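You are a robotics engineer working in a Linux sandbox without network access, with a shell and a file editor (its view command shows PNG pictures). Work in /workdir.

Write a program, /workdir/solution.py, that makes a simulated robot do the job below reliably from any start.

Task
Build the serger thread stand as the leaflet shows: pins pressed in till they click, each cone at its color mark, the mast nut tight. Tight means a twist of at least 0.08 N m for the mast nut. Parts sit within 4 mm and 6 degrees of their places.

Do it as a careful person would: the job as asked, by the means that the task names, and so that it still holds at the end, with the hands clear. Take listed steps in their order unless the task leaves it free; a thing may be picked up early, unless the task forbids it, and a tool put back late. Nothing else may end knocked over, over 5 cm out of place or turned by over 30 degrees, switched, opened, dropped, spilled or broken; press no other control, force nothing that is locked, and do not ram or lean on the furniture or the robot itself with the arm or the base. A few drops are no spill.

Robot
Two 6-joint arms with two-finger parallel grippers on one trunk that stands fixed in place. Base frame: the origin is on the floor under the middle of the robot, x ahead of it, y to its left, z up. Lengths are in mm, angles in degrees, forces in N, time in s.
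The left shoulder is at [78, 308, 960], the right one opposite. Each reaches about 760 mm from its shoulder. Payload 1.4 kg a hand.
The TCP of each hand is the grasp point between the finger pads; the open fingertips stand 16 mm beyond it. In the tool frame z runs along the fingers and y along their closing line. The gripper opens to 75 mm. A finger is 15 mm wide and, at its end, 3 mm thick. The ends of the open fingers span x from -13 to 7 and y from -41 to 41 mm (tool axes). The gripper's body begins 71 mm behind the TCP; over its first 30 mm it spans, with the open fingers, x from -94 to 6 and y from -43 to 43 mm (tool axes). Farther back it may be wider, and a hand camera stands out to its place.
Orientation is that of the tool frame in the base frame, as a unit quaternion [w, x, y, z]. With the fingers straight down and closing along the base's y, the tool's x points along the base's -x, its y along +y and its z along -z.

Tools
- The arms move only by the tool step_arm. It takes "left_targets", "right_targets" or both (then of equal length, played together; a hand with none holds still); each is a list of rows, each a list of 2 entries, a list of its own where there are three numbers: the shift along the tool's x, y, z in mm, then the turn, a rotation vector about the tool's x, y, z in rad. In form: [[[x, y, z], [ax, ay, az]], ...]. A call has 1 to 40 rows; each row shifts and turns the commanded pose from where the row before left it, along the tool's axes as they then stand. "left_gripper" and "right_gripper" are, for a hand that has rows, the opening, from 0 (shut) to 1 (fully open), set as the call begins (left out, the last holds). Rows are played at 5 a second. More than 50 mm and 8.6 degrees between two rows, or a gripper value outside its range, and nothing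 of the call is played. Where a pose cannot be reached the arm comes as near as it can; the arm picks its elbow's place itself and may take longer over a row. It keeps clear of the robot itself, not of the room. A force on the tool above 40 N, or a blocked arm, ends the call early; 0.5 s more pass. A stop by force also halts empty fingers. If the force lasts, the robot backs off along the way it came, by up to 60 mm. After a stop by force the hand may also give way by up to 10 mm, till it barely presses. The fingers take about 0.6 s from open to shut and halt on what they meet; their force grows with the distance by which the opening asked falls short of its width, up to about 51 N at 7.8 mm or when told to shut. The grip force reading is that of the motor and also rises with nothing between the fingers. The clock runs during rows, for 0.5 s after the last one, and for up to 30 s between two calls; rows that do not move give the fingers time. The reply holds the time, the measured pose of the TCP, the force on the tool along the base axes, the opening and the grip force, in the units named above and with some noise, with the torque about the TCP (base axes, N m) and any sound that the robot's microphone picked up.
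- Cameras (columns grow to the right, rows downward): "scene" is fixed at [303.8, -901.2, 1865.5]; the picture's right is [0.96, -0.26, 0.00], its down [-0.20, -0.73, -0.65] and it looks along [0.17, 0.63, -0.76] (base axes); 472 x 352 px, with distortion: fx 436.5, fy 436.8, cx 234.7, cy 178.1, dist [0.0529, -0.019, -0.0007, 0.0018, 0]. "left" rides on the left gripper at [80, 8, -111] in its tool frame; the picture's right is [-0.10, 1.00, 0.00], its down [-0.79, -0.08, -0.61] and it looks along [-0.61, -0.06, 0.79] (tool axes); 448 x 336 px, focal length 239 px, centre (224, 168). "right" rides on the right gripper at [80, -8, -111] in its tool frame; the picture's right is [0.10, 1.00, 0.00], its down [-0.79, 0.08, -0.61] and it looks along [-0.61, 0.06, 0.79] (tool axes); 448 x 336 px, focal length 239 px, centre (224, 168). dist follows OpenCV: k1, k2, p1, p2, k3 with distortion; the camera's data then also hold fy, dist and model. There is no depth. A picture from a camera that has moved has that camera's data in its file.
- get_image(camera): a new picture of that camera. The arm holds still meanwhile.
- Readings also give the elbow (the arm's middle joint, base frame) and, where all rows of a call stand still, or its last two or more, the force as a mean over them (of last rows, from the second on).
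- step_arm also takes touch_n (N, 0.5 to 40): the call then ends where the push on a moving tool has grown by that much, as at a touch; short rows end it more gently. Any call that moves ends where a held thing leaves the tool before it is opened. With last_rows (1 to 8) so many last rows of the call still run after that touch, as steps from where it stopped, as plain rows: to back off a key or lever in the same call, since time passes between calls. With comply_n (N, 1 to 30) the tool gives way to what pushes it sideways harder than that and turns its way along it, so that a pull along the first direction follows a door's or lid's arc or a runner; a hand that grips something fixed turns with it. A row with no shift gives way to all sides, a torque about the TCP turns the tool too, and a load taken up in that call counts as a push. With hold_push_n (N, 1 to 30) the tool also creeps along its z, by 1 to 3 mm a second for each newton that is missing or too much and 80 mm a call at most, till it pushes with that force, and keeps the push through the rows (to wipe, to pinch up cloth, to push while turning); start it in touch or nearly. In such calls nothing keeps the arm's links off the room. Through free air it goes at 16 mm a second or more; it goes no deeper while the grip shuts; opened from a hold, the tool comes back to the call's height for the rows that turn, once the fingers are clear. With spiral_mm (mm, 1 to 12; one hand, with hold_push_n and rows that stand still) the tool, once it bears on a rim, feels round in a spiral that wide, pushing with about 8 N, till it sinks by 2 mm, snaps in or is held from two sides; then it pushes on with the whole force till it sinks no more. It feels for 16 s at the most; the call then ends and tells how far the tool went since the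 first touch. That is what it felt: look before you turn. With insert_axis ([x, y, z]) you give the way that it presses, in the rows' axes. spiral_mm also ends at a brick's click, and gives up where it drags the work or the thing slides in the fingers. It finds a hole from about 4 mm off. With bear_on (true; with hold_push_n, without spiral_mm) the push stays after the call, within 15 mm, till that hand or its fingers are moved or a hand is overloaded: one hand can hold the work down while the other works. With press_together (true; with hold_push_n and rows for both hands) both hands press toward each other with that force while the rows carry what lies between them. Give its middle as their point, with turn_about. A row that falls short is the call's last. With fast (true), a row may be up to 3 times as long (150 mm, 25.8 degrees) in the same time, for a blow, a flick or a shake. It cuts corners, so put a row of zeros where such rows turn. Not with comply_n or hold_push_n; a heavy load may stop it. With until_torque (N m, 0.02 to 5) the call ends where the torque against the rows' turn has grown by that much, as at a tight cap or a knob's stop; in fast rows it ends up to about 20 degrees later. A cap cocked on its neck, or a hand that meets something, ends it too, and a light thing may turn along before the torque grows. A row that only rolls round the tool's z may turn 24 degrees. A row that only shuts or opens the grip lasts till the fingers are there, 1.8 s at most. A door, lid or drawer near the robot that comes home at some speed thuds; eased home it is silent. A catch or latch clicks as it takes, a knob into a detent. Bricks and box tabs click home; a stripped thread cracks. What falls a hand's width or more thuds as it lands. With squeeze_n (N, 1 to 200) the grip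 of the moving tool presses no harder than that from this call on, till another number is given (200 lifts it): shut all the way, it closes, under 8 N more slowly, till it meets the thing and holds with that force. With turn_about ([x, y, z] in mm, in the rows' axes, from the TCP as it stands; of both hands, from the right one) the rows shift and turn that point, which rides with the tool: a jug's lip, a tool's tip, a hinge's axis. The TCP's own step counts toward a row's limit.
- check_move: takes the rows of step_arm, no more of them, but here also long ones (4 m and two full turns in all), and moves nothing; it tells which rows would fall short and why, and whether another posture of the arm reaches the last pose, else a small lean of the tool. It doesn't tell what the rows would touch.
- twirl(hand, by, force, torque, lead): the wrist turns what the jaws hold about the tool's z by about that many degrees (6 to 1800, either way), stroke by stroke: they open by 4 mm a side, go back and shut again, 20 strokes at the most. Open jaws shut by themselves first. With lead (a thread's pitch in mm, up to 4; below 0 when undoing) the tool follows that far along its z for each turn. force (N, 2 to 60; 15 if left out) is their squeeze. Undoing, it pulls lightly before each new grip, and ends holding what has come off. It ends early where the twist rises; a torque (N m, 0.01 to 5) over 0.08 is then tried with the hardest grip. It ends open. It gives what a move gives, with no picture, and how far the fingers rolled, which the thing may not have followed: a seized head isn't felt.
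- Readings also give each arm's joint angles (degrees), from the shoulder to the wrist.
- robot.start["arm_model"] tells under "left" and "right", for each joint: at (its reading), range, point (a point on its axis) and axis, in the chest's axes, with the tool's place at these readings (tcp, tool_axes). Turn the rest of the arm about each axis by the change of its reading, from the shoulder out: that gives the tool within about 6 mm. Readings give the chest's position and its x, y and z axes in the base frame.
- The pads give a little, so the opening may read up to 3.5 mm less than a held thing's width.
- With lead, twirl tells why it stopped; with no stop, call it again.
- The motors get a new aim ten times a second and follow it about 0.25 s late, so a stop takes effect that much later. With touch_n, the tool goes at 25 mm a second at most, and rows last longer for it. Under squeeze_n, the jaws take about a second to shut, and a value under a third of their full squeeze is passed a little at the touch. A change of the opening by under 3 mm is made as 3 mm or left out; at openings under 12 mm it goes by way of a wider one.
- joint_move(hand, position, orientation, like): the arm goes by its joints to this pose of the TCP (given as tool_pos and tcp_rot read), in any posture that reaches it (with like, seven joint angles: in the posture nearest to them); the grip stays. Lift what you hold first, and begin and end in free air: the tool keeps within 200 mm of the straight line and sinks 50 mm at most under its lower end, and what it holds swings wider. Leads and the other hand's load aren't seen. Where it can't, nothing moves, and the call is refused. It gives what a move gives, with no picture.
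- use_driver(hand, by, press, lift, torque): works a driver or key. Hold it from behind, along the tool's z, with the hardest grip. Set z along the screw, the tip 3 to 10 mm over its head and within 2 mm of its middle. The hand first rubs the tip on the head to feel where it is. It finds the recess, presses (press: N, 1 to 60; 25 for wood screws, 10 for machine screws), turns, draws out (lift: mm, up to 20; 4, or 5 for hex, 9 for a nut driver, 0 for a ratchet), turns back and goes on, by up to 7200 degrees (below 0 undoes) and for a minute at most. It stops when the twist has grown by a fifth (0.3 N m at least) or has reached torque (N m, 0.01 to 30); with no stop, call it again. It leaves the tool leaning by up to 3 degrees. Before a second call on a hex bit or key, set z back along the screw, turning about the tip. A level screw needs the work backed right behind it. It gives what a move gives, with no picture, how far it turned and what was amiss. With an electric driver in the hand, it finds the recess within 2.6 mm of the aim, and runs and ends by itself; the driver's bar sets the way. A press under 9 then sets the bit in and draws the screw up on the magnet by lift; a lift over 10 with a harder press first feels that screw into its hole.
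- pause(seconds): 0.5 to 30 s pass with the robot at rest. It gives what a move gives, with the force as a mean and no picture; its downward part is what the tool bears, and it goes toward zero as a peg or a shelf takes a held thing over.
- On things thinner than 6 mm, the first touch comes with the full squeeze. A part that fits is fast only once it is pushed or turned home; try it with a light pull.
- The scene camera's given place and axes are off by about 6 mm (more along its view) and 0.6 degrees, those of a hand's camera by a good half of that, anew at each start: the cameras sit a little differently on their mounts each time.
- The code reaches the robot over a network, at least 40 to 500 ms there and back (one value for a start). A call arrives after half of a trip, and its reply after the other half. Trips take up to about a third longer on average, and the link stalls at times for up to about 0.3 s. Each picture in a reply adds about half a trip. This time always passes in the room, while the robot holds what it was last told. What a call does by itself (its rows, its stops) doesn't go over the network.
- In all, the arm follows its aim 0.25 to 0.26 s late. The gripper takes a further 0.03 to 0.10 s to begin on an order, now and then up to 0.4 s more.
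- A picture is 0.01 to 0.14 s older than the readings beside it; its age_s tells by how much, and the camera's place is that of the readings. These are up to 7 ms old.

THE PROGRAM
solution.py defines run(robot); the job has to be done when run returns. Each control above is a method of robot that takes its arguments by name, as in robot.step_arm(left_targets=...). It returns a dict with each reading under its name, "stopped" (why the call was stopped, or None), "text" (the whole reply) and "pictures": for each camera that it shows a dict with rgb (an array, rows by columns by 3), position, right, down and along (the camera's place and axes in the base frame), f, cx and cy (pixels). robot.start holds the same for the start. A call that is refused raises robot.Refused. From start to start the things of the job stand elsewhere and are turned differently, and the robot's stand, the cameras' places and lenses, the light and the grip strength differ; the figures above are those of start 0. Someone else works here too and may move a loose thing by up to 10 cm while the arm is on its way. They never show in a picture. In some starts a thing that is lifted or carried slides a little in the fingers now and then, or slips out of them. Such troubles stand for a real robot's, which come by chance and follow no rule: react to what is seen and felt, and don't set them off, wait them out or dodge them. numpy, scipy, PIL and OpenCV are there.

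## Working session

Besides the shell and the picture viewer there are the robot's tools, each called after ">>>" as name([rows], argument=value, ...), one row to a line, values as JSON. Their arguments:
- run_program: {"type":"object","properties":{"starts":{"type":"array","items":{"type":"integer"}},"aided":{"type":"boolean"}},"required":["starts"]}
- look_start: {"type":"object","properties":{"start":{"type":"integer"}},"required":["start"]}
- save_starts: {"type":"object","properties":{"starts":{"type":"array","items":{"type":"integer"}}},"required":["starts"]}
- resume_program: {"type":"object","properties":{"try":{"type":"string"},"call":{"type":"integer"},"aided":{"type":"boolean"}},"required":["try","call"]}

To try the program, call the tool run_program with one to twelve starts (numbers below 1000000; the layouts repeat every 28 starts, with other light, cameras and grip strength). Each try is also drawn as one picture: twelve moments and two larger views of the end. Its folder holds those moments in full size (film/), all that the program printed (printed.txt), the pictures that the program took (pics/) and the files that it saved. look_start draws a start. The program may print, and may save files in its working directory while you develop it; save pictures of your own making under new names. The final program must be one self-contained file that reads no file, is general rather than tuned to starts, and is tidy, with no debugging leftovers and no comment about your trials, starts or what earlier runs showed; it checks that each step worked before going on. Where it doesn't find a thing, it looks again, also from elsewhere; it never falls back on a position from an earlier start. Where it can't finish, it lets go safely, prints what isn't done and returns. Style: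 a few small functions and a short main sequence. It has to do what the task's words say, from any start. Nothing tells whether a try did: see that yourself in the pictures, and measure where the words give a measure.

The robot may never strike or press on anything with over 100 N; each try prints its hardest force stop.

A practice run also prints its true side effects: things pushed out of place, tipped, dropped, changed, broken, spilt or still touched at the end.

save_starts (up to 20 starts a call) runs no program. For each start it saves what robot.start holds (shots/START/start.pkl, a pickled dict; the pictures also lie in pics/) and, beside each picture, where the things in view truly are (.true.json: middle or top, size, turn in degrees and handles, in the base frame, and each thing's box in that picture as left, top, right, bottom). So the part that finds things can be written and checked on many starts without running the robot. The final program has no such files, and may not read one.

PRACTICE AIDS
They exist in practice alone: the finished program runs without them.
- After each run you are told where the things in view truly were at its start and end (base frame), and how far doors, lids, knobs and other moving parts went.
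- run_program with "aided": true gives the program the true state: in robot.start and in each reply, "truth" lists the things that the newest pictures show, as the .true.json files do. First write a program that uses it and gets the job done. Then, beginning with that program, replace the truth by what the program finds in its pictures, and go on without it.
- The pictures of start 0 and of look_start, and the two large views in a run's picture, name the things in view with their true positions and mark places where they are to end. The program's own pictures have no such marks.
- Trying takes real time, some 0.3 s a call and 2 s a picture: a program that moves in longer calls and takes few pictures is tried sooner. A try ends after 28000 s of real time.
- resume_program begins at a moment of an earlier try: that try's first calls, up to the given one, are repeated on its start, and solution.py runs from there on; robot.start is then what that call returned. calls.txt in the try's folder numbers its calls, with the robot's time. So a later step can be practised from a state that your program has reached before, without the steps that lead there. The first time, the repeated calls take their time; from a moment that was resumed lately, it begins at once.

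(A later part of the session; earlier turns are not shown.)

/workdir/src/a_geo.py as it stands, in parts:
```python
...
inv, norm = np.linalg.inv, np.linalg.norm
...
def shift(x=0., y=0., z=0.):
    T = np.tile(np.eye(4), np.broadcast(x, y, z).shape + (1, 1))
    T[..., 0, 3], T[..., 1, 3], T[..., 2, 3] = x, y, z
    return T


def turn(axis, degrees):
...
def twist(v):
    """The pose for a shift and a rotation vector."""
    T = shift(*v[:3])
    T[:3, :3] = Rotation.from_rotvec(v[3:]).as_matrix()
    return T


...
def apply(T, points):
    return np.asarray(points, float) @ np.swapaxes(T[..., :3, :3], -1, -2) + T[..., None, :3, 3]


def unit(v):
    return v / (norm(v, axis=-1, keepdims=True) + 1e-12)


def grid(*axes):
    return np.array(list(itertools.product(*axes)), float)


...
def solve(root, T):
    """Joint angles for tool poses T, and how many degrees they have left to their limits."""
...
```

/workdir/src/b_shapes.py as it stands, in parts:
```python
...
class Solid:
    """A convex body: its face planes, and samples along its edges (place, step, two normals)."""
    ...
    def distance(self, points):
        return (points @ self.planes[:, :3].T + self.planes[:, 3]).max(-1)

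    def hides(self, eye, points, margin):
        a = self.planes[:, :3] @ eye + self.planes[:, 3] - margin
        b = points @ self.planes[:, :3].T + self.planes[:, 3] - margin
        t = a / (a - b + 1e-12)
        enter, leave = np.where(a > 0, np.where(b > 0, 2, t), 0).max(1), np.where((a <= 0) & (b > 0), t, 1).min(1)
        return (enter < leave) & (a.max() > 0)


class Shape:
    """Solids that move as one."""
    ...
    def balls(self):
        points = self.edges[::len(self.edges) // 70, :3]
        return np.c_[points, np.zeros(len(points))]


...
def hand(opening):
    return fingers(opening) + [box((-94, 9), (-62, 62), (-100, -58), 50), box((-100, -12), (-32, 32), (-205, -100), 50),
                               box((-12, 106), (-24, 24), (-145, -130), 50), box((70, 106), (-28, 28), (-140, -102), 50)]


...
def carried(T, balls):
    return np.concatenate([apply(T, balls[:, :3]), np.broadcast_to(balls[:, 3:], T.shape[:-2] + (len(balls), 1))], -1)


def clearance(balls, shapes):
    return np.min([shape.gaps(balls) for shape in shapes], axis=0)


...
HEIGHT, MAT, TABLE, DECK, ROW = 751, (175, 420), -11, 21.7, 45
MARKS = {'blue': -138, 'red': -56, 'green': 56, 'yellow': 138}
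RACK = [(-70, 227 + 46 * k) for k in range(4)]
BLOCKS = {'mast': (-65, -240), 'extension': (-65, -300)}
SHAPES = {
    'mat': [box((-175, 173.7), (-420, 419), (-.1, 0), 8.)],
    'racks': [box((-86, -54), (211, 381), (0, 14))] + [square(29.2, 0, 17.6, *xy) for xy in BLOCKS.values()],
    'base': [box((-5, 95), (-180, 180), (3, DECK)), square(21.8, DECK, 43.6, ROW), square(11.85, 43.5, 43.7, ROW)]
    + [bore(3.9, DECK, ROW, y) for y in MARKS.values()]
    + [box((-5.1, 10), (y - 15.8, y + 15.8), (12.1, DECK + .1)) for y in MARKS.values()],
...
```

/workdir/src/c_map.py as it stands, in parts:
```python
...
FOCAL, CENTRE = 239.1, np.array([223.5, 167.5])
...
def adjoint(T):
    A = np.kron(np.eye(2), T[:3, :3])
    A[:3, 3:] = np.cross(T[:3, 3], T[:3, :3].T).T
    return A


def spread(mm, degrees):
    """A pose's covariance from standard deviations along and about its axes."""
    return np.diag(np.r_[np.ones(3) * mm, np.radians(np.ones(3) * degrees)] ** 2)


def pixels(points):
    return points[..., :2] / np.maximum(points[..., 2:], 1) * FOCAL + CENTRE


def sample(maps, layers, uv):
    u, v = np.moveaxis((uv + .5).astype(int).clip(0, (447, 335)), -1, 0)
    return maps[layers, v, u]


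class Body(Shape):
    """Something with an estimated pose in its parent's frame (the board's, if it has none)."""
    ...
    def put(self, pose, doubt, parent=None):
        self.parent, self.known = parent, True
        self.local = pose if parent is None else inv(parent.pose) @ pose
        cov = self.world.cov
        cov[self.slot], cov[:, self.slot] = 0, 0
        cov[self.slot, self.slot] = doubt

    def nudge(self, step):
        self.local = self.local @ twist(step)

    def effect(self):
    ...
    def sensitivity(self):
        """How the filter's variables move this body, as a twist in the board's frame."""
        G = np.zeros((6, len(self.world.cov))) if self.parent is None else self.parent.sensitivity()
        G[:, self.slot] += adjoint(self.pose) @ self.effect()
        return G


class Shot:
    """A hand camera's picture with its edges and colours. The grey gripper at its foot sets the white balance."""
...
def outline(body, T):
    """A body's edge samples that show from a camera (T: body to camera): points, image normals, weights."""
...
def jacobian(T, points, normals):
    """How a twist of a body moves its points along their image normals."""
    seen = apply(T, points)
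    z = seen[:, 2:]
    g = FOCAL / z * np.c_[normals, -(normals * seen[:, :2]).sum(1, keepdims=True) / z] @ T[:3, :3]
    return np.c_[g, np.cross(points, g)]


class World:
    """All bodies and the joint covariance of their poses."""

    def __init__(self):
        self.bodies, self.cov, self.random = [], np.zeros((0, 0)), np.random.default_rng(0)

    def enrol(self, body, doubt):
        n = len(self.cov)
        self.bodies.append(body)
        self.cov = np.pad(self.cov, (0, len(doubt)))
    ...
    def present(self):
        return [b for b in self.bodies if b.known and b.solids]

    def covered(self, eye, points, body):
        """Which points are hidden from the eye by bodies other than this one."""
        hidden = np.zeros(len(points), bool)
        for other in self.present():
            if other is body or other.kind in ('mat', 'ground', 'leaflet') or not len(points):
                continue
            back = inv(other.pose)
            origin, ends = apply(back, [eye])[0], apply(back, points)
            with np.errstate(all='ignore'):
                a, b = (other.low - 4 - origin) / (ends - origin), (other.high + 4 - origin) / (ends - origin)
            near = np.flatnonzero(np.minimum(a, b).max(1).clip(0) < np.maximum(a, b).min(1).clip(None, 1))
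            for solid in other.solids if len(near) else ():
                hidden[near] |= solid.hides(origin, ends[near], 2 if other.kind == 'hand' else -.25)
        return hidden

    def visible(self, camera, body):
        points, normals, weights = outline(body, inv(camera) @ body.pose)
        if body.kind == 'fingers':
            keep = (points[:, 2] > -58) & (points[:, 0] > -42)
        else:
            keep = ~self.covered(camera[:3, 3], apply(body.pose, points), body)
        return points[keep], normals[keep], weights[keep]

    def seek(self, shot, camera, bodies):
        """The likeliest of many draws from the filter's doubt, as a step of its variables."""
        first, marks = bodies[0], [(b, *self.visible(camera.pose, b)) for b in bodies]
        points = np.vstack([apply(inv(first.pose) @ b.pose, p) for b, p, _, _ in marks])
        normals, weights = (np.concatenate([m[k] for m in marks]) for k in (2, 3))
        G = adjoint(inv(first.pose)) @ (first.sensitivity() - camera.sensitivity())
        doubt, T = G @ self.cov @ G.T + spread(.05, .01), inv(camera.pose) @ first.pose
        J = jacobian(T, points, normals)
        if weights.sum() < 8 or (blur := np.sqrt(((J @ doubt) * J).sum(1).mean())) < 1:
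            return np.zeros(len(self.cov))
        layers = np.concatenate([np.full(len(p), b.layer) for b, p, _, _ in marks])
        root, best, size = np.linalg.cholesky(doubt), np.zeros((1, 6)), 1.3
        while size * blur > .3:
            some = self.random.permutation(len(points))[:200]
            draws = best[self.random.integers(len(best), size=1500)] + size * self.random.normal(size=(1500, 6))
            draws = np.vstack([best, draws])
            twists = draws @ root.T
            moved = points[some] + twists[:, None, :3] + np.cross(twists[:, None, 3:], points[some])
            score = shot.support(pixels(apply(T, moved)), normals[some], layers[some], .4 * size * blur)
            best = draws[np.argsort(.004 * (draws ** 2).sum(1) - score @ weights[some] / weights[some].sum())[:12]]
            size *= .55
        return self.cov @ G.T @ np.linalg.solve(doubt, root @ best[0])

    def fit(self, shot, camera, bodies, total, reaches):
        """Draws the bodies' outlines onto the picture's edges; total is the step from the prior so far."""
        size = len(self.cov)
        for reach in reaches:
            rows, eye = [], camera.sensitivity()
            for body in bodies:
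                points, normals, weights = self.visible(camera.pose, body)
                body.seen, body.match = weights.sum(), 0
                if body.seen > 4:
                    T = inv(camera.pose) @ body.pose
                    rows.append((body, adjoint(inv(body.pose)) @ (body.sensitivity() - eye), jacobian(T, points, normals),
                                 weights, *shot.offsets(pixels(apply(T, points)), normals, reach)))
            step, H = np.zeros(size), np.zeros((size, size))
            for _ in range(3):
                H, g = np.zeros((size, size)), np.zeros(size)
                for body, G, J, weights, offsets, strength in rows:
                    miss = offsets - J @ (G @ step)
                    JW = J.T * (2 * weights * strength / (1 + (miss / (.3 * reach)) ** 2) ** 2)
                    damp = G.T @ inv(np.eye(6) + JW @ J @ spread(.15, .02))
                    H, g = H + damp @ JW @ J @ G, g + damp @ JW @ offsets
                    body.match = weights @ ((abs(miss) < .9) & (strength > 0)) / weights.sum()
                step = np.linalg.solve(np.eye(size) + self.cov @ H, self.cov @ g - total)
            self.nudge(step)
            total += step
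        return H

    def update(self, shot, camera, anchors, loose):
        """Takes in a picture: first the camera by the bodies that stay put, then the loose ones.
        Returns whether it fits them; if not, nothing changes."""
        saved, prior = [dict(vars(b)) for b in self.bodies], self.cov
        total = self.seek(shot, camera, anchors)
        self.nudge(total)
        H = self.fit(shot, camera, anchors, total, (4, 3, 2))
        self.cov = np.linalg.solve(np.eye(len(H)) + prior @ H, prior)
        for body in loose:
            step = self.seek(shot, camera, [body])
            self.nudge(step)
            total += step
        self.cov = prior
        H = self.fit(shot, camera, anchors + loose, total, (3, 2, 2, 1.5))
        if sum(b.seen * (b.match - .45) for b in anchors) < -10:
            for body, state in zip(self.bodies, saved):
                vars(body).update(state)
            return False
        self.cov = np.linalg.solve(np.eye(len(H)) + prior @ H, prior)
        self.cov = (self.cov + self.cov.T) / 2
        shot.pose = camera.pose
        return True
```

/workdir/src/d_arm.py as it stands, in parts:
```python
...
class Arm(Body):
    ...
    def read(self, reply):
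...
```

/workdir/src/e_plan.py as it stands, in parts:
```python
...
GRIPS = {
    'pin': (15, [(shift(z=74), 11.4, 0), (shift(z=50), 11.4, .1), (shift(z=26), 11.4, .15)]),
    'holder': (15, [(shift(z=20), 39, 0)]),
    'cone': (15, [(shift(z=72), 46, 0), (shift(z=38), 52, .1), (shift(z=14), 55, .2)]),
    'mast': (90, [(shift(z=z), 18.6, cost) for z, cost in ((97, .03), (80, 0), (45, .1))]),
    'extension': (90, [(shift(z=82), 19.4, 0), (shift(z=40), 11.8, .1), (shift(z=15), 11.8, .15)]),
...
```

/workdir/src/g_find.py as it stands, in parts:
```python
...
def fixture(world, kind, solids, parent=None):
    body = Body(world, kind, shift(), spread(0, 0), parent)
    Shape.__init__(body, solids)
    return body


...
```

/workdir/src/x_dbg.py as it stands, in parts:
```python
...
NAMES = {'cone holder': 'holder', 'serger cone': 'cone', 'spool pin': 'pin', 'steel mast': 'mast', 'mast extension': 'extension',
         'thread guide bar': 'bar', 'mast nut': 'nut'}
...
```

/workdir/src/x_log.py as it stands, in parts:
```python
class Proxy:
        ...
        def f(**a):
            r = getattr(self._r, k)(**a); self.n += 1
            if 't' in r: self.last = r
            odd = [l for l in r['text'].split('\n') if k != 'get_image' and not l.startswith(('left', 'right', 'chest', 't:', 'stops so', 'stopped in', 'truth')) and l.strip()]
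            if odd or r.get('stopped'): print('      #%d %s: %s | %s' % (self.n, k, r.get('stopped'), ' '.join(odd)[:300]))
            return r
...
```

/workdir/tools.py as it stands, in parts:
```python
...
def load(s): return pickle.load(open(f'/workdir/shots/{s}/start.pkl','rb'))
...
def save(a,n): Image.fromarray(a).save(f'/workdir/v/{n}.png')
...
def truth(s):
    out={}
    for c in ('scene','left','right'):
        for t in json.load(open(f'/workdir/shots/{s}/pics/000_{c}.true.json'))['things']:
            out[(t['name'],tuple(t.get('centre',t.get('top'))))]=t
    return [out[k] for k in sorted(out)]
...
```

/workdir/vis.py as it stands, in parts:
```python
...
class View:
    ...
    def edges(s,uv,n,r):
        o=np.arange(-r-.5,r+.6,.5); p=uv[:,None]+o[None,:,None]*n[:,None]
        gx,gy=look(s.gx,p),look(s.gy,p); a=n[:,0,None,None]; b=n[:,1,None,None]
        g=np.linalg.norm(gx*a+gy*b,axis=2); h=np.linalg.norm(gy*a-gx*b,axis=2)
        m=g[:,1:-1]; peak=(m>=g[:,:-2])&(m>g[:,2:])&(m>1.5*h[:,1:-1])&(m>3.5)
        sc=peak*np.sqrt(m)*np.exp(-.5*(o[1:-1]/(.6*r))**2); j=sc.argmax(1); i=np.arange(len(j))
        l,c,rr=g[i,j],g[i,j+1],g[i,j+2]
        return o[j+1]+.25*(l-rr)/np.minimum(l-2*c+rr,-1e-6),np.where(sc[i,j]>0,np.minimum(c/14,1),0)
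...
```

View /workdir/v/a.png

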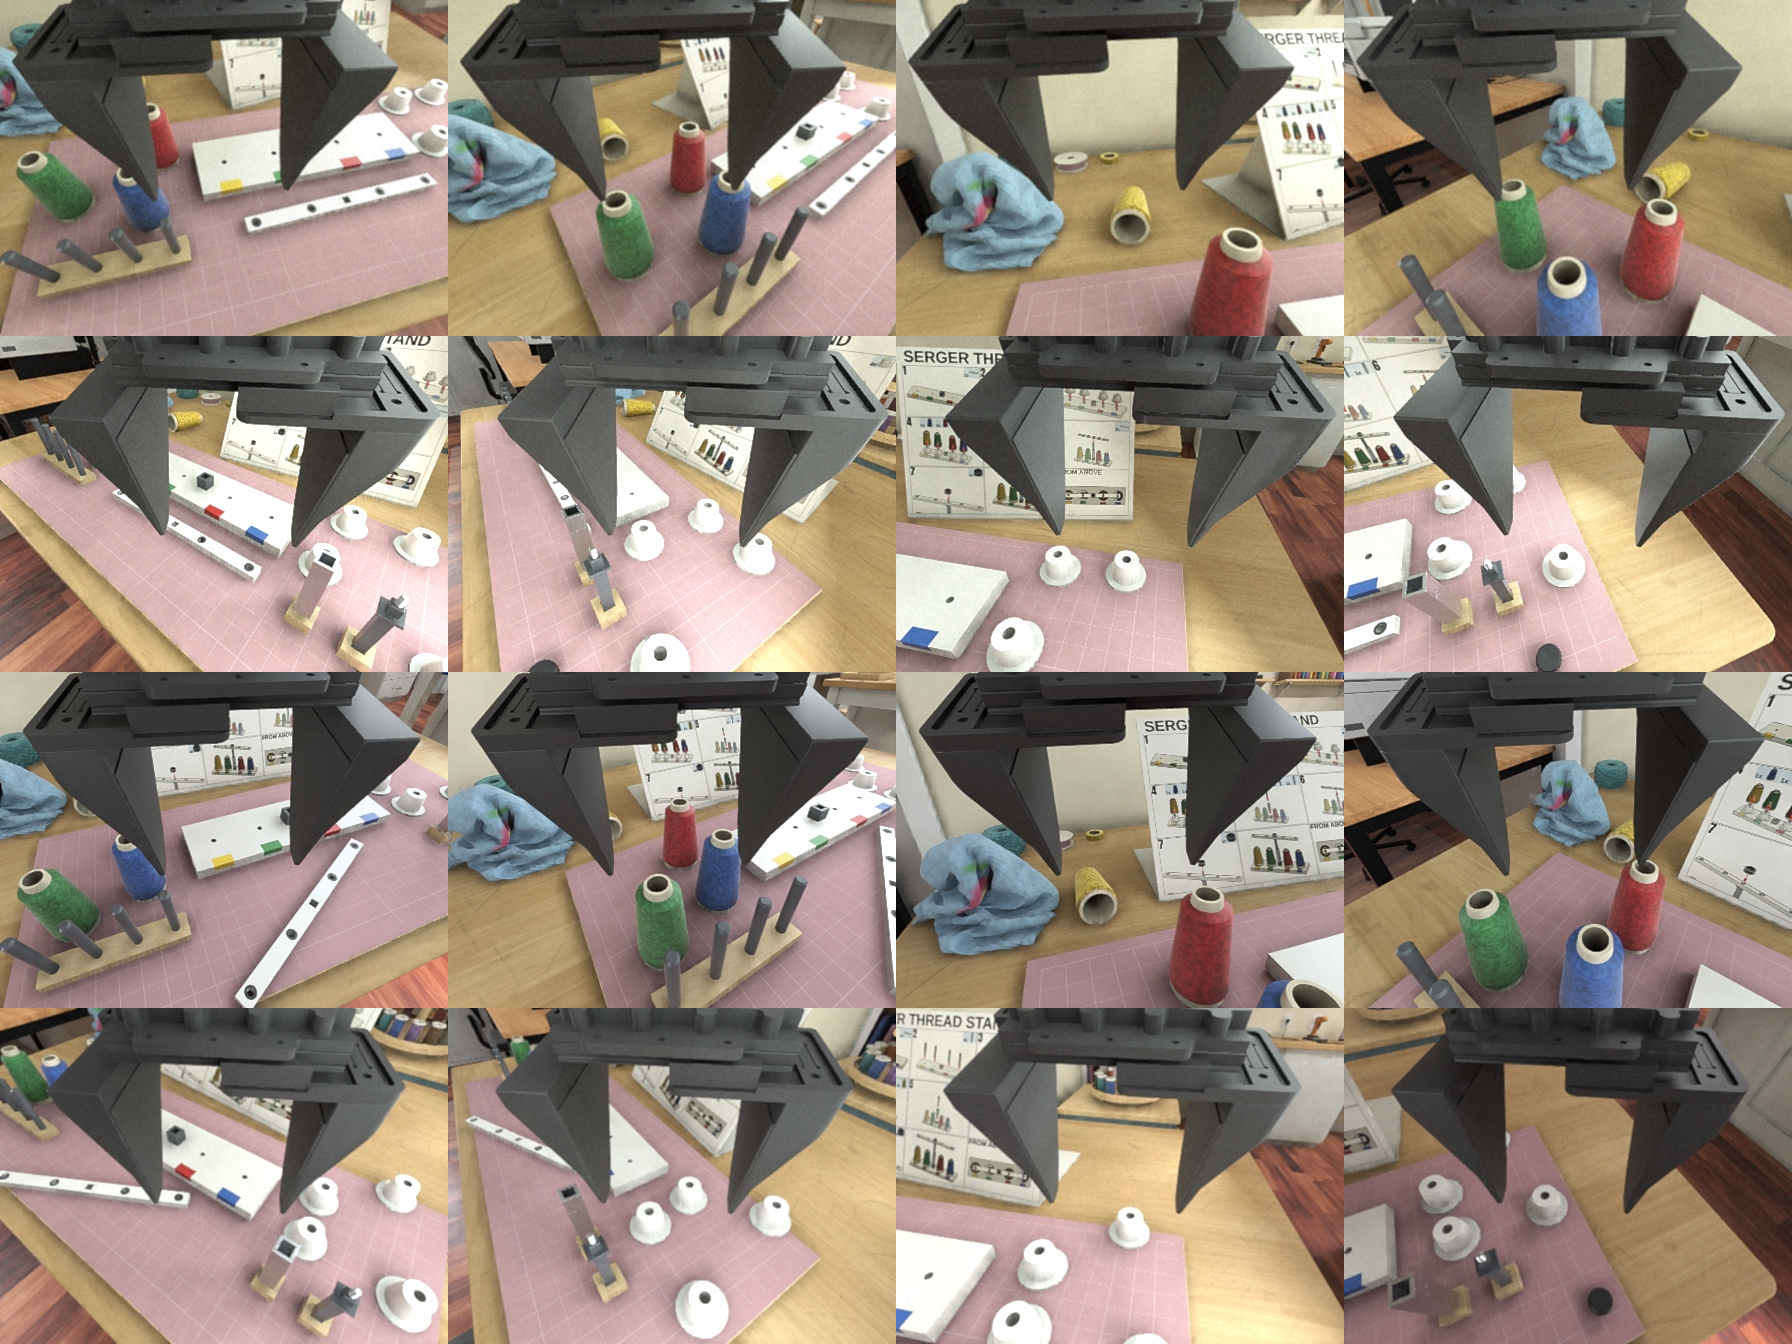

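View /workdir/v/b.png

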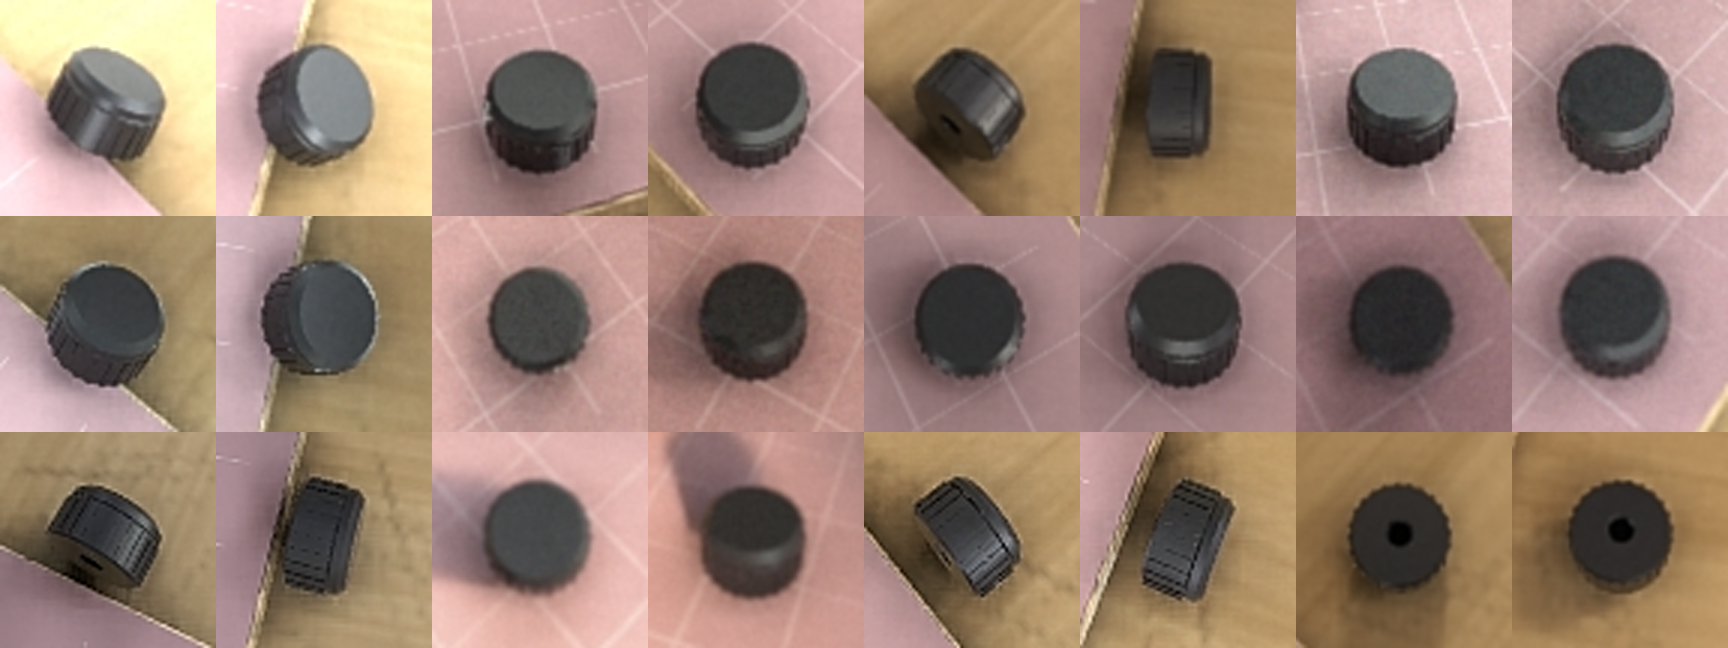

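```bash
cd /workdir && python - <<'E'
p='/workdir/src/c_map.py'; s=open(p).read()
old=s[s.index("    def covered(self"):s.index("    def fit(self")]
new='''    def visible(self, camera, body, others=None):
        """The samples of a body's outline that no other body hides from a camera at this pose."""
        points, normals, weights = outline(body, inv(camera) @ body.pose)
        if body.kind == 'fingers':
            keep = (points[:, 2] > -58) & (points[:, 0] > -42)
        else:
            keep = ~covered(camera[:3, 3], apply(body.pose, points), [b for b in others or self.present() if b is not body])
        return points[keep], normals[keep], weights[keep], np.full(keep.sum(), body.layer)

    def climb(self, doubt, sights, count=1500):
        """The twist that fits outlines best to pictures, by ever closer draws from this doubt, and its score.
        Each sight is a shot, the pose for its camera and the samples that show in it."""
        blur = max(np.sqrt((jacobian(*sight[1:4]) @ np.linalg.cholesky(doubt)) ** 2).sum(1).mean() for sight in sights) / 2
        root, best, size = np.linalg.cholesky(doubt), np.zeros((1, 6)), 1.3
        while True:
            draws = np.vstack([best, best[self.random.integers(len(best), size=count)] + size * self.random.normal(size=(count, 6))])
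            twists, score = draws @ root.T, 0
            for shot, T, *samples in sights:
                some = self.random.permutation(len(samples[0]))[:200 // len(sights) + 20]
                points, normals, weights, layers = (a[some] for a in samples)
                moved = points + twists[:, None, :3] + np.cross(twists[:, None, 3:], points)
                support = shot.support(pixels(apply(T, moved)), normals, layers, .4 * size * blur)
                score += support @ weights / weights.sum() * samples[2].sum() / sum(s[4].sum() for s in sights)
            order = np.argsort(.004 * (draws ** 2).sum(1) - score)[:12]
            best, size = draws[order], size * .55
            if size * blur < .3:
                return root @ best[0], score[order[0]]

    def seek(self, shot, camera, bodies):
        """The step of the filter's variables that brings these bodies, as one, near their edges in the picture."""
        first, samples = bodies[0], [self.visible(camera.pose, b) for b in bodies]
        points = np.vstack([apply(inv(first.pose) @ b.pose, s[0]) for b, s in zip(bodies, samples)])
        normals, weights, layers = (np.concatenate([s[k] for s in samples]) for k in (1, 2, 3))
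        if weights.sum() < 8:
            return np.zeros(len(self.cov))
        G = adjoint(inv(first.pose)) @ (first.sensitivity() - camera.sensitivity())
        doubt = G @ self.cov @ G.T + spread(.05, .01)
        best = self.climb(doubt, [(shot, inv(camera.pose) @ first.pose, points, normals, weights, layers)])[0]
        return self.cov @ G.T @ np.linalg.solve(doubt, best)

'''
s=s.replace(old,new)
s=s.replace('''        blur = max(np.sqrt((jacobian(*sight[1:4]) @ np.linalg.cholesky(doubt)) ** 2).sum(1).mean() for sight in sights) / 2
        root, best, size = np.linalg.cholesky(doubt), np.zeros((1, 6)), 1.3
''','''        root, best, size = np.linalg.cholesky(doubt), np.zeros((1, 6)), 1.3
        blur = max(norm(jacobian(*sight[1:4]) @ root, axis=1).mean() for sight in sights)
''')
s=s.replace("points, normals, weights = self.visible(camera.pose, body)","points, normals, weights, _ = self.visible(camera.pose, body)")
s=s.replace('''class World:
''','''def covered(eye, points, bodies):
    """Which points these bodies hide from the eye."""
    hidden = np.zeros(len(points), bool)
    for body in bodies:
        if body.kind not in ('mat', 'ground', 'leaflet') and len(points):
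            back = inv(body.pose)
            origin, ends = apply(back, [eye])[0], apply(back, points)
            with np.errstate(all='ignore'):
                a, b = (body.low - 4 - origin) / (ends - origin), (body.high + 4 - origin) / (ends - origin)
            near = np.flatnonzero(np.minimum(a, b).max(1).clip(0) < np.maximum(a, b).min(1).clip(None, 1))
            for solid in body.solids if len(near) else ():
                hidden[near] |= solid.hides(origin, ends[near], 2 if body.kind == 'hand' else -.25)
    return hidden


class World:
''')
s=s.replace("        shot.pose = camera.pose\n","        shot.pose, shot.hands = camera.pose, [arm.frozen() for arm in self.arms]\n")
s=s.replace('''    def nudge(self, step):
        self.local = self.local @ twist(step)
''','''    def frozen(self):
        copy = Shape(self.solids)
        copy.kind, copy.pose = self.kind, self.pose
        return copy

    def nudge(self, step):
        self.local = self.local @ twist(step)
''')
open(p,'w').write(s)
open('/workdir/src/g_find.py','a').write('''

CELL, STOREY = 5, 7  # the search's steps across the table and upward
CELLS = np.stack(np.meshgrid(np.arange(-215, 400, CELL), np.arange(-560, 560, CELL), indexing='ij'), -1)


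def top_at(x, y):
    """The height of the table, the mat or the base."""
    return np.select([(abs(x - ROW) < 50) & (abs(y) < 180), (abs(x) < MAT[0]) & (abs(y) < MAT[1])], [DECK, 0], TABLE)


@functools.lru_cache(None)
def postures(kind):
    """Each way in which a part can rest on a top: its poses by heading, with points inside it and around it."""
    shape, random = Shape(SHAPES[kind]), np.random.default_rng(0)
    hull = Solid(np.vstack([s.corners for s in shape.solids]) - shape.middle, 500)
    points = random.uniform(shape.low - 14, shape.high + 14, (5000, 3))
    depth, found = np.min([s.distance(points) for s in shape.solids], axis=0), []
    for ray in (0, 0, -1), (1, 0, 0), (0, 0, 1):
        *normal, drop = hull.planes[(hull.planes[:, :3] @ ray / -hull.planes[:, 3]).argmax()]
        axis = unit(np.cross(normal, (0, 0, -1)) + (1e-6, 0, 0))
        pose = twist(np.r_[0, 0, -drop, axis * np.arccos(-normal[2])]) @ shift(*-shape.middle)
        step = np.clip(450 / norm(apply(pose, shape.edges[:, :3])[:, :2], axis=1).max(), 0, 30)
        around = points[(depth > 7) & (depth < 14) & (apply(pose, points)[:, 2] > 2)]
        found.append((turn('z', np.arange(0, GRIPS[kind][0] if ray[2] else 360, step)) @ pose, points[depth < -2.5][:40], around[:40]))
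    return found


def colour_space(part, shots, storeys):
    """For places above the top: the share of the pictures that show the part's colour there."""
    world, heights = part.world, np.arange(storeys)[:, None, None] * STOREY + top_at(*CELLS.T).T
    points = np.c_[np.tile(CELLS.reshape(-1, 2), (storeys, 1)), heights.ravel()]
    seen = [apply(inv(shot.pose), points) for shot in shots]
    inside = np.array([(abs(pixels(p) - CENTRE) < CENTRE).all(1) & (p[:, 2] > 0) for p in seen])
    hits = inside * np.array([sample(shot.colours, part.layer, pixels(p)) for shot, p in zip(shots, seen)])
    some = np.flatnonzero(hits.any(0))
    things = [b for b in world.present() if b.kind != 'hand']
    for k, shot in enumerate(shots):
        eye, ahead = shot.pose[:3, 3], some[inside[k, some]]
        inside[k, ahead] = ~covered(eye, points[ahead], things + shot.hands)
        ahead = np.flatnonzero(hits[k] * inside[k])
        inside[k, ahead] = ~covered(eye, 3 * points[ahead] - 2 * eye, [b for b in things if b.colour == part.colour])
    return ((hits * inside).sum(0) / (inside.sum(0) + .3)).reshape(heights.shape).astype(np.float32)


def guesses(part, shots, near):
    """For each posture, the poses at which the part would fill a patch of its colour best."""
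    kinds = postures(part.kind)
    space = np.pad(colour_space(part, shots, int(part.high[2] + 50) // STOREY), ((0, 9), (40, 40), (40, 40)))
    for poses, inside, around in kinds:
        scores = np.zeros((len(poses), *CELLS.shape[:2]), np.float32)
        for score, pose in zip(scores, poses):
            for points, weight in (inside, 1), (around, -.6):
                for i, j, k in (apply(pose, points) / (CELL, CELL, STOREY) + (40.5, 40.5, .5)).astype(int):
                    score += space[k, i:i + score.shape[0], j:j + score.shape[1]] * np.float32(weight / len(points))
        best = scores.max(0) * (1 if near is None else norm(CELLS - near[:2], axis=2) < 150)
        for _ in range(3):
            i, j = np.unravel_index(best.argmax(), best.shape)
            if best[i, j] > .2:
                yield shift(*CELLS[i, j], top_at(*CELLS[i, j])) @ poses[scores[:, i, j].argmax()]
            best[norm(CELLS - CELLS[i, j], axis=2) < 35] = 0


def refine(part, pose, shots):
    """Fits a guessed pose to the edges in the pictures that show the most of it; returns its score and the pose."""
    world, score = part.world, 0
    things = [b for b in world.present() if b.kind != 'hand']
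    for size in 1, .6, .3:
        part.local = pose
        sights = [(shot, inv(shot.pose) @ pose, *world.visible(shot.pose, part, things + shot.hands)) for shot in shots]
        sights = sorted([s for s in sights if s[4].sum() > 6], key=lambda s: -s[4].sum())[:4]
        if sum(s[4].sum() for s in sights) < 15:
            return 0, pose
        A = adjoint(inv(pose) @ shift(*apply(pose, [part.middle])[0]))
        step, score = world.climb(A @ spread((6, 6, 3), 900 / norm(part.high - part.low)) @ A.T * size ** 2, sights, 250)
        pose, shots = pose @ twist(step), [s[0] for s in sights]
    return score, pose


def locate(part, shots, near=None):
    """Searches the pictures for a part that is not on the map; returns whether it is now."""
    part.known, part.parent, before = False, None, part.local
    score, pose = max([(0, before)] + [refine(part, pose, shots) for pose in guesses(part, shots, near)], key=lambda o: o[0])
    part.put(pose, spread(1.5, 150 / norm(part.high - part.low)))
    part.known, part.score = score > .6, score
    return part.known
''')
E
cat > t12.py <<'E'
import sys,time
exec(''.join(open('src/'+f).read() for f in ('a_geo.py','b_shapes.py','c_map.py','d_arm.py','e_plan.py','f_do.py','g_find.py','x_dbg.py')))
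import tools as tl
def mk(s):
    rec=pickle.load(open(f'runs/022_start{s}/rec.pkl','rb')); w=World()
    w.fixed=[fixture(w,k,SHAPES[k]) for k in ('mat','racks','base')]
    w.parts=[Body(w,'pin',shift(*xy,2),spread(.5,.5)) for xy in RACK]+[Body(w,k,shift(*xy),spread(.5,.5)) for k,xy in BLOCKS.items()]
    shots=[]
    for r in rec:
        sh=Shot(r['rgb']); sh.pose=r['pose']; sh.tag=r['tag']; sh.hands=[]
        for T,o in r['hands']:
            h=Shape(hand(o)); h.kind='hand'; h.pose=T; sh.hands.append(h)
        shots.append(sh)
    return w,shots
def err(s,p):
    c=apply(p.pose,[p.middle])[0]; ts=[t for t in tl.truth(s) if NAMES.get(t['name'])==p.kind]
    t=min(ts,key=lambda t:norm(t['centre']-tl.origin(s)-c))
    return '%4.1fmm tilt %3.0f/%3.0f'%(norm(t['centre']-tl.origin(s)-c),np.degrees(np.arccos(p.pose[2,2].clip(-1,1))),t['tilt'])
if __name__=='__main__':
  for s in map(int,sys.argv[1:]):
    w,shots=mk(s); t0=time.time(); out=[]
    for kind,col in [('cone',c) for c in MARKS]+[('bar',0)]+[('holder',0)]*5+[('nut',0)]*2:
        p=Body(w,kind,shift(),spread(0,0)); w.parts.append(p)
        if col: p.colour=col
        locate(p,[x for x in shots if x.tag=='survey'])
        out.append('%s %.2f %s'%(col or kind,p.score,err(s,p)))
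    print(s,'%.0fs'%(time.time()-t0),' | '.join(out),flush=True)
E
export OMP_NUM_THREADS=1 OPENBLAS_NUM_THREADS=1; (python t12.py 0 2 5 > /tmp/a.txt &  python t12.py 6 8 9 > /tmp/b.txt; wait); cat /tmp/a.txt /tmp/b.txt
```

```text
0 38s blue 0.95  0.8mm tilt   0/  0 | red 0.88  1.6mm tilt   2/  0 | green 0.94  1.4mm tilt   0/  0 | yellow 0.88  1.0mm tilt   1/  0 | bar 1.12  2.2mm tilt   0/  0 | holder 0.94  0.9mm tilt   1/  0 | holder 1.07  0.9mm tilt   1/  0 | holder 0.95  2.2mm tilt   1/  0 | holder 0.94 13.2mm tilt 155/  0 | holder 0.76 226.3mm tilt  27/  0 | nut 1.10  8.9mm tilt  27/ 35 | nut 1.12 993.6mm tilt  81/ 35
2 34s blue 0.92  0.5mm tilt   1/  0 | red 0.93  4.9mm tilt  93/ 95 | green 0.87  1.1mm tilt   1/  0 | yellow 0.80  1.4mm tilt   2/  0 | bar 1.16  1.5mm tilt   4/  0 | holder 1.05  1.3mm tilt  12/ 13 | holder 1.20 19.7mm tilt 176/  0 | holder 0.98  1.4mm tilt   1/  0 | holder 0.93  1.3mm tilt   1/  0 | holder 0.69 220.7mm tilt  30/  0 | nut 1.25  1.5mm tilt   6/  0 | nut 1.13 102.2mm tilt 103/  0
5 36s blue 0.97  1.2mm tilt   1/  0 | red 0.86  0.9mm tilt   1/  0 | green 0.88  1.3mm tilt   1/  0 | yellow 0.90  1.1mm tilt  91/ 95 | bar 1.16  1.1mm tilt   2/  0 | holder 1.06 17.8mm tilt 161/  0 | holder 1.06  1.0mm tilt   2/  0 | holder 0.98 11.2mm tilt 160/  0 | holder 0.93 12.6mm tilt 167/  0 | holder 0.68 148.0mm tilt 156/  0 | nut 0.93  6.4mm tilt  27/ 90 | nut 0.67 536.1mm tilt 170/ 90
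6 35s blue 0.89  1.1mm tilt   1/  0 | red 0.81  1.9mm tilt   2/  0 | green 0.92  2.0mm tilt   1/  0 | yellow 0.86  4.5mm tilt  92/ 95 | bar 1.11  2.2mm tilt 173/  0 | holder 0.97  2.6mm tilt   1/  0 | holder 0.99 16.4mm tilt 152/  0 | holder 1.05 17.6mm tilt 162/  0 | holder 0.95  0.9mm tilt   1/  0 | holder 0.79 199.6mm tilt  25/  0 | nut 1.23  1.2mm tilt   7/  0 | nut 0.67 616.1mm tilt  23/  0
8 32s blue 0.91  1.4mm tilt   1/  0 | red 0.85  1.1mm tilt   0/  0 | green 0.89  1.0mm tilt   2/  0 | yellow 0.86  9.2mm tilt  93/ 95 | bar 1.16  0.7mm tilt   5/  0 | holder 1.00 11.9mm tilt 161/ 13 | holder 1.10 23.2mm tilt 172/  0 | holder 1.04 195.3mm tilt 100/ 13 | holder 1.00 12.5mm tilt 140/  0 | holder 0.93 11.1mm tilt 170/  0 | nut 1.18  0.9mm tilt  21/ 35 | nut 1.04 573.4mm tilt  47/ 35
9 30s blue 0.96  1.1mm tilt   1/  0 | red 0.86  0.9mm tilt   1/  0 | green 0.86  1.3mm tilt   1/  0 | yellow 0.81  1.7mm tilt   2/  0 | bar 1.07  1.7mm tilt 178/  0 | holder 1.01 16.0mm tilt 165/  0 | holder 1.20 13.9mm tilt 173/  0 | holder 0.98  1.0mm tilt   0/  0 | holder 0.85  2.3mm tilt   2/  0 | holder 0.75 542.0mm tilt  90/  0 | nut 1.25  0.4mm tilt   3/  0 | nut 0.86 485.6mm tilt  26/  0
```

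```bash
cd /workdir && python - <<'E'
p='/workdir/src/g_find.py'; s=open(p).read()
old=s[s.index("def refine("):s.index("def locate(")]
new='''def sight(part, shot):
    """What a picture would show of a part. Edges within its silhouette count less."""
    T, others = inv(shot.pose) @ part.pose, [b for b in part.world.present() if b.kind != 'hand'] + shot.hands
    points, normals, weights, layers = part.world.visible(shot.pose, part, others)
    beside = 2 * (apply(T, points) + np.c_[normals, 0 * weights] * 2)
    inner = covered(shot.pose[:3, 3], apply(shot.pose, beside), [part])
    return shot, T, points, normals, weights * np.where(inner, .3, 1), layers


def refine(part, pose, shots):
    """Fits a guessed pose to the pictures that show the most of it; returns its score and the pose.
    On a level top the part cannot tilt, on a step it can."""
    tops, turns = top_at(*(apply(pose, part.edges[:, :3])[:, :2] * [[[1]], [[1.04]], [[.96]]]).T), 900 / norm(part.high - part.low)
    doubt = spread((6, 6, 3), turns) if np.ptp(tops) else spread((6, 6, .4), (.5, .5, turns))
    for size in 1, .7, .4:
        part.local = pose
        sights = sorted([sight(part, shot) for shot in shots], key=lambda s: -s[4].sum())[:4]
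        sights = [s for s in sights if s[4].sum() > 5]
        if not sights:
            return 0, pose
        A = adjoint(inv(pose) @ shift(*apply(pose, [part.middle])[0]))
        step, score = part.world.climb(A @ doubt @ A.T * size ** 2, sights, 200)
        pose, shots = pose @ twist(step), [s[0] for s in sights]
    return score * (1 - 8 / (8 + sum(s[4].sum() for s in sights))), pose


'''
s=s.replace(old,new)
s=s.replace("int(part.high[2] + 50) // STOREY), ((0, 9), (40, 40), (40, 40)))","int(max(part.high[2], 2 * part.high[0]) + 18) // STOREY), ((0, 2), (40, 40), (40, 40)))")
s=s.replace("best = scores.max(0) * (1 if near is None else norm(CELLS - near[:2], axis=2) < 150)","best = scores.max(0) * ((CELLS[..., 0] < 235) | (CELLS[..., 1] > 190))\n        best *= 1 if near is None else norm(CELLS - near[:2], axis=2) < 150")
s=s.replace('''        for _ in range(3):
            i, j = np.unravel_index(best.argmax(), best.shape)
            if best[i, j] > .2:
''','''        for _ in range(3):
            i, j = np.unravel_index(best.argmax(), best.shape)
            if best[i, j] > .25:
''')
s=s.replace("score, pose = max([(0, before)] + [refine(part, pose, shots) for pose in guesses(part, shots, near)], key=lambda o: o[0])","part.options = [(0, before)] + [refine(part, pose, shots) for pose in guesses(part, shots, near)]\n    score, pose = max(part.options, key=lambda o: o[0])")
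open(p,'w').write(s)
p='/workdir/t12.py'; s=open(p).read()
s=s.replace("""        out.append('%s %.2f %s'%(col or kind,p.score,err(s,p)))""","""        alt=[sc for sc,T in p.options if T[2,2]*p.pose[2,2]<.5 and abs(T[2,2]-p.pose[2,2])>.5 and norm(apply(T,[p.middle])-apply(p.pose,[p.middle]))<40]
        out.append('%s %.2f(%.2f) %s'%((col or kind)[:3],p.score,max(alt+[0]),err(s,p))+(' AT %s'%p.pose[:2,3].round() if float(err(s,p).split('mm')[0])>30 else ''))""")
s=s.replace("for kind,col in [('cone',c) for c in MARKS]+[('bar',0)]","for kind,col in [('cone',c) for c in MARKS]+[('bar',0)]")
s=s.replace("'%4.1fmm tilt %3.0f/%3.0f'","'%.1fmm %.0f/%.0f'")
open(p,'w').write(s)
E
export OMP_NUM_THREADS=1 OPENBLAS_NUM_THREADS=1; (python t12.py 0 2 5 12 15 16 > /tmp/a.txt &  python t12.py 6 8 9 18 22 24 > /tmp/b.txt; wait); cat /tmp/a.txt /tmp/b.txt
```

```text
0 31s blu 1.02(0.49) 1.0mm 0/0 | red 0.91(0.47) 0.7mm 1/0 | gre 0.97(0.40) 0.8mm 0/0 | yel 0.88(0.51) 0.7mm 2/0 | bar 1.17(1.16) 1.2mm 0/0 | hol 1.08(0.59) 0.7mm 0/0 | hol 1.06(0.51) 1.6mm 1/0 | hol 1.09(0.49) 2.2mm 1/0 | hol 1.01(0.67) 2.1mm 1/0 | hol 0.54(0.51) 181.4mm 112/0 AT [ 242. -159.] | nut 0.92(0.91) 5.1mm 32/35 | nut 0.85(0.00) 1021.6mm 88/35 AT [-78. 600.]
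2 27s blu 0.92(0.41) 0.5mm 0/0 | red 0.50(0.48) 11.5mm 94/95 | gre 0.86(0.31) 0.4mm 0/0 | yel 0.78(0.42) 0.7mm 1/0 | bar 1.19(1.18) 1.8mm 179/0 | hol 1.10(0.61) 0.7mm 0/0 | hol 1.08(0.83) 1.3mm 11/13 | hol 1.09(1.05) 19.0mm 173/0 | hol 1.08(0.57) 0.9mm 0/0 | hol 0.70(0.55) 202.1mm 112/0 AT [ 247. -112.] | nut 1.07(0.93) 1.3mm 1/0 | nut 0.63(0.00) 105.3mm 89/0 AT [-226. -273.]
5 28s blu 1.00(0.43) 0.9mm 1/0 | red 0.85(0.39) 0.9mm 0/0 | gre 0.83(0.32) 0.6mm 0/0 | yel 0.84(0.43) 1.9mm 95/95 | bar 1.21(1.21) 1.7mm 179/0 | hol 1.09(0.67) 0.7mm 0/0 | hol 1.12(0.75) 0.7mm 0/0 | hol 1.08(0.73) 0.8mm 0/0 | hol 1.08(0.64) 1.3mm 0/0 | hol 0.51(0.00) 242.8mm 112/0 AT [215. -28.] | nut 0.89(0.82) 1.2mm 21/90 | nut 0.67(0.55) 700.2mm 90/90 AT [-222.  242.]
12 29s blu 0.91(0.39) 0.5mm 0/0 | red 0.95(0.56) 0.9mm 0/0 | gre 0.94(0.44) 0.2mm 0/0 | yel 0.93(0.67) 2.1mm 0/0 | bar 1.21(1.20) 1.1mm 179/0 | hol 1.12(0.63) 0.8mm 0/0 | hol 1.09(0.62) 0.9mm 0/0 | hol 1.09(1.08) 18.3mm 159/0 | hol 1.08(0.93) 1.3mm 0/0 | hol 0.64(0.57) 277.6mm 112/0 AT [ 240. -108.] | nut 1.03(0.95) 1.0mm 0/0 | nut 0.84(0.00) 411.3mm 89/0 AT [37.  1.]
15 28s blu 0.90(0.40) 0.7mm 0/0 | red 0.86(0.45) 0.7mm 0/0 | gre 0.89(0.41) 0.6mm 0/0 | yel 0.86(0.00) 1.8mm 95/95 | bar 1.13(1.12) 4.1mm 5/0 | hol 1.12(0.65) 0.7mm 0/0 | hol 1.09(1.00) 1.0mm 0/0 | hol 1.07(0.99) 0.3mm 3/0 | hol 1.09(0.64) 0.9mm 1/0 | hol 0.51(0.46) 332.5mm 0/0 AT [246.  47.] | nut 1.04(0.97) 0.9mm 1/0 | nut 0.89(0.00) 430.3mm 88/0 AT [44. 13.]
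16 29s blu 0.91(0.36) 1.1mm 0/0 | red 0.79(0.47) 0.5mm 0/0 | gre 0.91(0.43) 0.5mm 1/0 | yel 0.84(0.63) 0.5mm 1/0 | bar 1.19(1.18) 0.9mm 179/0 | hol 1.08(0.60) 1.2mm 1/0 | hol 1.06(0.59) 1.3mm 1/0 | hol 1.07(0.60) 1.1mm 1/0 | hol 1.00(0.92) 2.9mm 4/0 | hol 0.59(0.00) 381.7mm 98/0 AT [198. 114.] | nut 0.90(0.84) 5.3mm 79/90 | nut 0.81(0.00) 460.1mm 89/90 AT [37. -2.]
6 30s blu 0.87(0.40) 0.9mm 1/0 | red 0.77(0.40) 0.8mm 1/0 | gre 0.90(0.42) 1.8mm 2/0 | yel 0.78(0.00) 2.4mm 94/95 | bar 1.13(1.12) 2.0mm 179/0 | hol 1.09(0.62) 0.8mm 3/0 | hol 1.08(0.59) 1.1mm 2/0 | hol 1.10(0.66) 1.2mm 0/0 | hol 1.05(1.05) 1.8mm 1/0 | hol 0.65(0.60) 308.6mm 110/0 AT [196.  60.] | nut 1.12(1.03) 0.6mm 0/0 | nut 0.80(0.67) 380.7mm 88/0 AT [38.  2.]
8 27s blu 0.88(0.42) 0.4mm 0/0 | red 0.84(0.34) 0.3mm 1/0 | gre 0.87(0.31) 0.7mm 1/0 | yel 0.75(0.34) 3.5mm 94/95 | bar 1.20(1.20) 1.0mm 180/0 | hol 1.08(0.69) 0.9mm 0/0 | hol 1.08(0.72) 0.4mm 0/0 | hol 1.07(0.93) 0.7mm 12/13 | hol 1.05(0.97) 1.2mm 2/0 | hol 0.47(0.46) 423.6mm 180/0 AT [234. 149.] | nut 1.02(0.97) 3.1mm 20/35 | nut 0.53(0.48) 638.3mm 0/35 AT [-220.  189.]
9 25s blu 0.95(0.43) 0.5mm 1/0 | red 0.85(0.57) 2.7mm 4/0 | gre 0.87(0.34) 0.5mm 1/0 | yel 0.81(0.47) 2.6mm 4/0 | bar 1.07(1.05) 2.1mm 1/0 | hol 1.09(0.73) 1.0mm 0/0 | hol 1.15(1.10) 15.6mm 174/0 | hol 1.10(0.72) 0.8mm 0/0 | hol 0.92(0.88) 2.2mm 2/0 | hol 0.54(0.49) 532.7mm 1/0 AT [306. 238.] | nut 1.12(1.06) 0.6mm 1/0 | nut 0.79(0.50) 252.8mm 88/0 AT [-207. -117.]
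18 28s blu 0.86(0.43) 0.7mm 1/0 | red 0.78(0.38) 0.7mm 0/0 | gre 0.93(0.52) 0.3mm 1/0 | yel 0.82(0.61) 4.1mm 3/0 | bar 1.20(1.18) 2.1mm 1/0 | hol 1.08(0.64) 1.5mm 1/0 | hol 1.08(0.75) 0.7mm 0/0 | hol 1.09(0.64) 0.5mm 0/0 | hol 1.07(0.91) 7.0mm 14/15 | hol 0.56(0.49) 413.9mm 112/0 AT [210. 185.] | nut 1.07(0.98) 0.6mm 0/0 | nut 0.53(0.48) 198.2mm 88/0 AT [-214. -195.]
22 28s blu 0.95(0.45) 1.0mm 1/0 | red 0.87(0.25) 2.0mm 95/95 | gre 0.90(0.35) 0.3mm 1/0 | yel 0.81(0.39) 0.6mm 0/0 | bar 1.20(1.18) 2.1mm 5/0 | hol 1.11(0.73) 0.8mm 0/0 | hol 1.07(0.66) 1.0mm 0/0 | hol 1.08(0.74) 1.0mm 0/0 | hol 1.05(0.61) 0.9mm 0/0 | hol 0.66(0.56) 245.8mm 156/0 AT [212. -31.] | nut 0.97(0.69) 254.3mm 90/90 AT [-213. -224.] | nut 0.80(0.77) 8.2mm 159/90
24 27s blu 0.93(0.41) 0.8mm 0/0 | red 0.80(0.40) 1.2mm 0/0 | gre 0.95(0.40) 0.9mm 1/0 | yel 0.84(0.64) 3.6mm 6/0 | bar 1.10(1.09) 1.8mm 2/0 | hol 1.08(0.50) 1.3mm 0/0 | hol 1.09(0.58) 0.4mm 0/0 | hol 1.10(0.57) 1.0mm 1/0 | hol 1.06(0.81) 1.3mm 2/0 | hol 0.50(0.42) 187.3mm 1/0 AT [ 243. -104.] | nut 0.98(0.94) 1.3mm 0/180 | nut 0.85(0.64) 484.1mm 89/180 AT [36.  8.]
```

```bash
cd /workdir && python - <<'E'
p='/workdir/src/g_find.py'; s=open(p).read()
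s=s.replace("np.arange(-215, 400, CELL), np.arange(-560, 560, CELL)","np.arange(-195, 400, CELL), np.arange(-545, 560, CELL)")
s=s.replace('''    """For each posture, the poses at which the part would fill a patch of its colour best."""''','''    """For each posture, the poses at which the part would fill a patch of its colour best, either way round."""''')
s=s.replace('''            if best[i, j] > .25:
                yield shift(*CELLS[i, j], top_at(*CELLS[i, j])) @ poses[scores[:, i, j].argmax()]
''','''            for way in (0, 180)[:1 + (abs(poses[0, 2, 2]) < .9)] if best[i, j] > .25 else ():
                yield shift(*CELLS[i, j], top_at(*CELLS[i, j])) @ turn('z', way) @ poses[scores[:, i, j].argmax()]
''')
s=s.replace('''    return score * (1 - 8 / (8 + sum(s[4].sum() for s in sights))), pose
''','''    if clearance(carried(pose, part.balls()), [b for b in part.world.present() if b.kind not in ('mat', 'ground', 'leaflet', 'hand')]) < -5:
        return 0, pose
    return score * (1 - 8 / (8 + sum(s[4].sum() for s in sights))) - .06 * (1 - pose[2, 2]), pose
''')
open(p,'w').write(s)
E
cat > t13.py <<'E'
from t12 import *
def show(w,shots,name):
    ims=[]
    for shot in shots:
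        im = cv2.resize(shot.rgb, None, fx=1.4, fy=1.4, interpolation=cv2.INTER_CUBIC)
        for b in w.present():
            p = w.visible(shot.pose, b, w.present()+shot.hands)[0]
            for u, v in (pixels(apply(inv(shot.pose) @ b.pose, p)) + .5) * 1.4 - .5:
                cv2.circle(im, (int(u * 16), int(v * 16)), 8, (0,255,255), -1, cv2.LINE_AA, 4)
        ims.append(im[::-1,::-1])
    tl.save(tl.grid(ims,3),name)
if __name__=='__main__':
    w,shots=mk(2); sv=[x for x in shots if x.tag=='survey']
    for kind,col in [('cone',c) for c in MARKS]+[('holder',0)]*4:
        p=Body(w,kind,shift(),spread(0,0)); w.parts.append(p)
        if col: p.colour=col
        locate(p,sv); p.known=True
        print(col,[ '%.2f'%sc for sc,T in p.options],err(2,p))
    show(w,[sv[k] for k in (1,2,3,5,6,7)],'a')
E
export OMP_NUM_THREADS=1 OPENBLAS_NUM_THREADS=1; python t13.py
```

```text
blue ['0.00', '0.90', '0.92', '0.33', '0.25', '0.19', '0.12', '0.30', '0.29', '0.32'] 0.5mm 0/0
red ['0.00', '0.41', '0.79', '0.23', '0.38', '0.84', '0.30', '0.33', '0.18'] 2.1mm 95/95
green ['0.00', '0.87', '0.87', '0.35', '0.29', '0.00', '0.00', '0.15', '0.22', '0.19', '0.18'] 1.0mm 0/0
yellow ['0.00', '0.79', '0.34', '0.31', '0.34', '0.20', '0.29', '0.00', '0.00', '0.24', '0.37'] 0.7mm 0/0
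0 ['0.00', '1.10', '1.04', '1.10', '0.45', '0.42', '0.25', '0.48', '0.72', '0.69', '0.49', '0.75', '0.46'] 1.1mm 12/13
0 ['0.00', '1.08', '1.06', '0.27', '0.42', '0.38', '0.30', '0.45', '0.23', '0.19', '0.49', '0.48', '0.96'] 0.7mm 1/0
0 ['0.00', '1.07', '0.23', '0.28', '0.34', '0.57', '0.35', '0.13', '0.42', '0.23', '0.47', '0.96', '0.16'] 1.0mm 0/0
0 ['0.00', '0.24', '0.30', '0.23', '0.47', '0.17', '0.33', '0.25', '0.37', '0.92', '0.96', '0.18', '0.30'] 17.5mm 171/0
```

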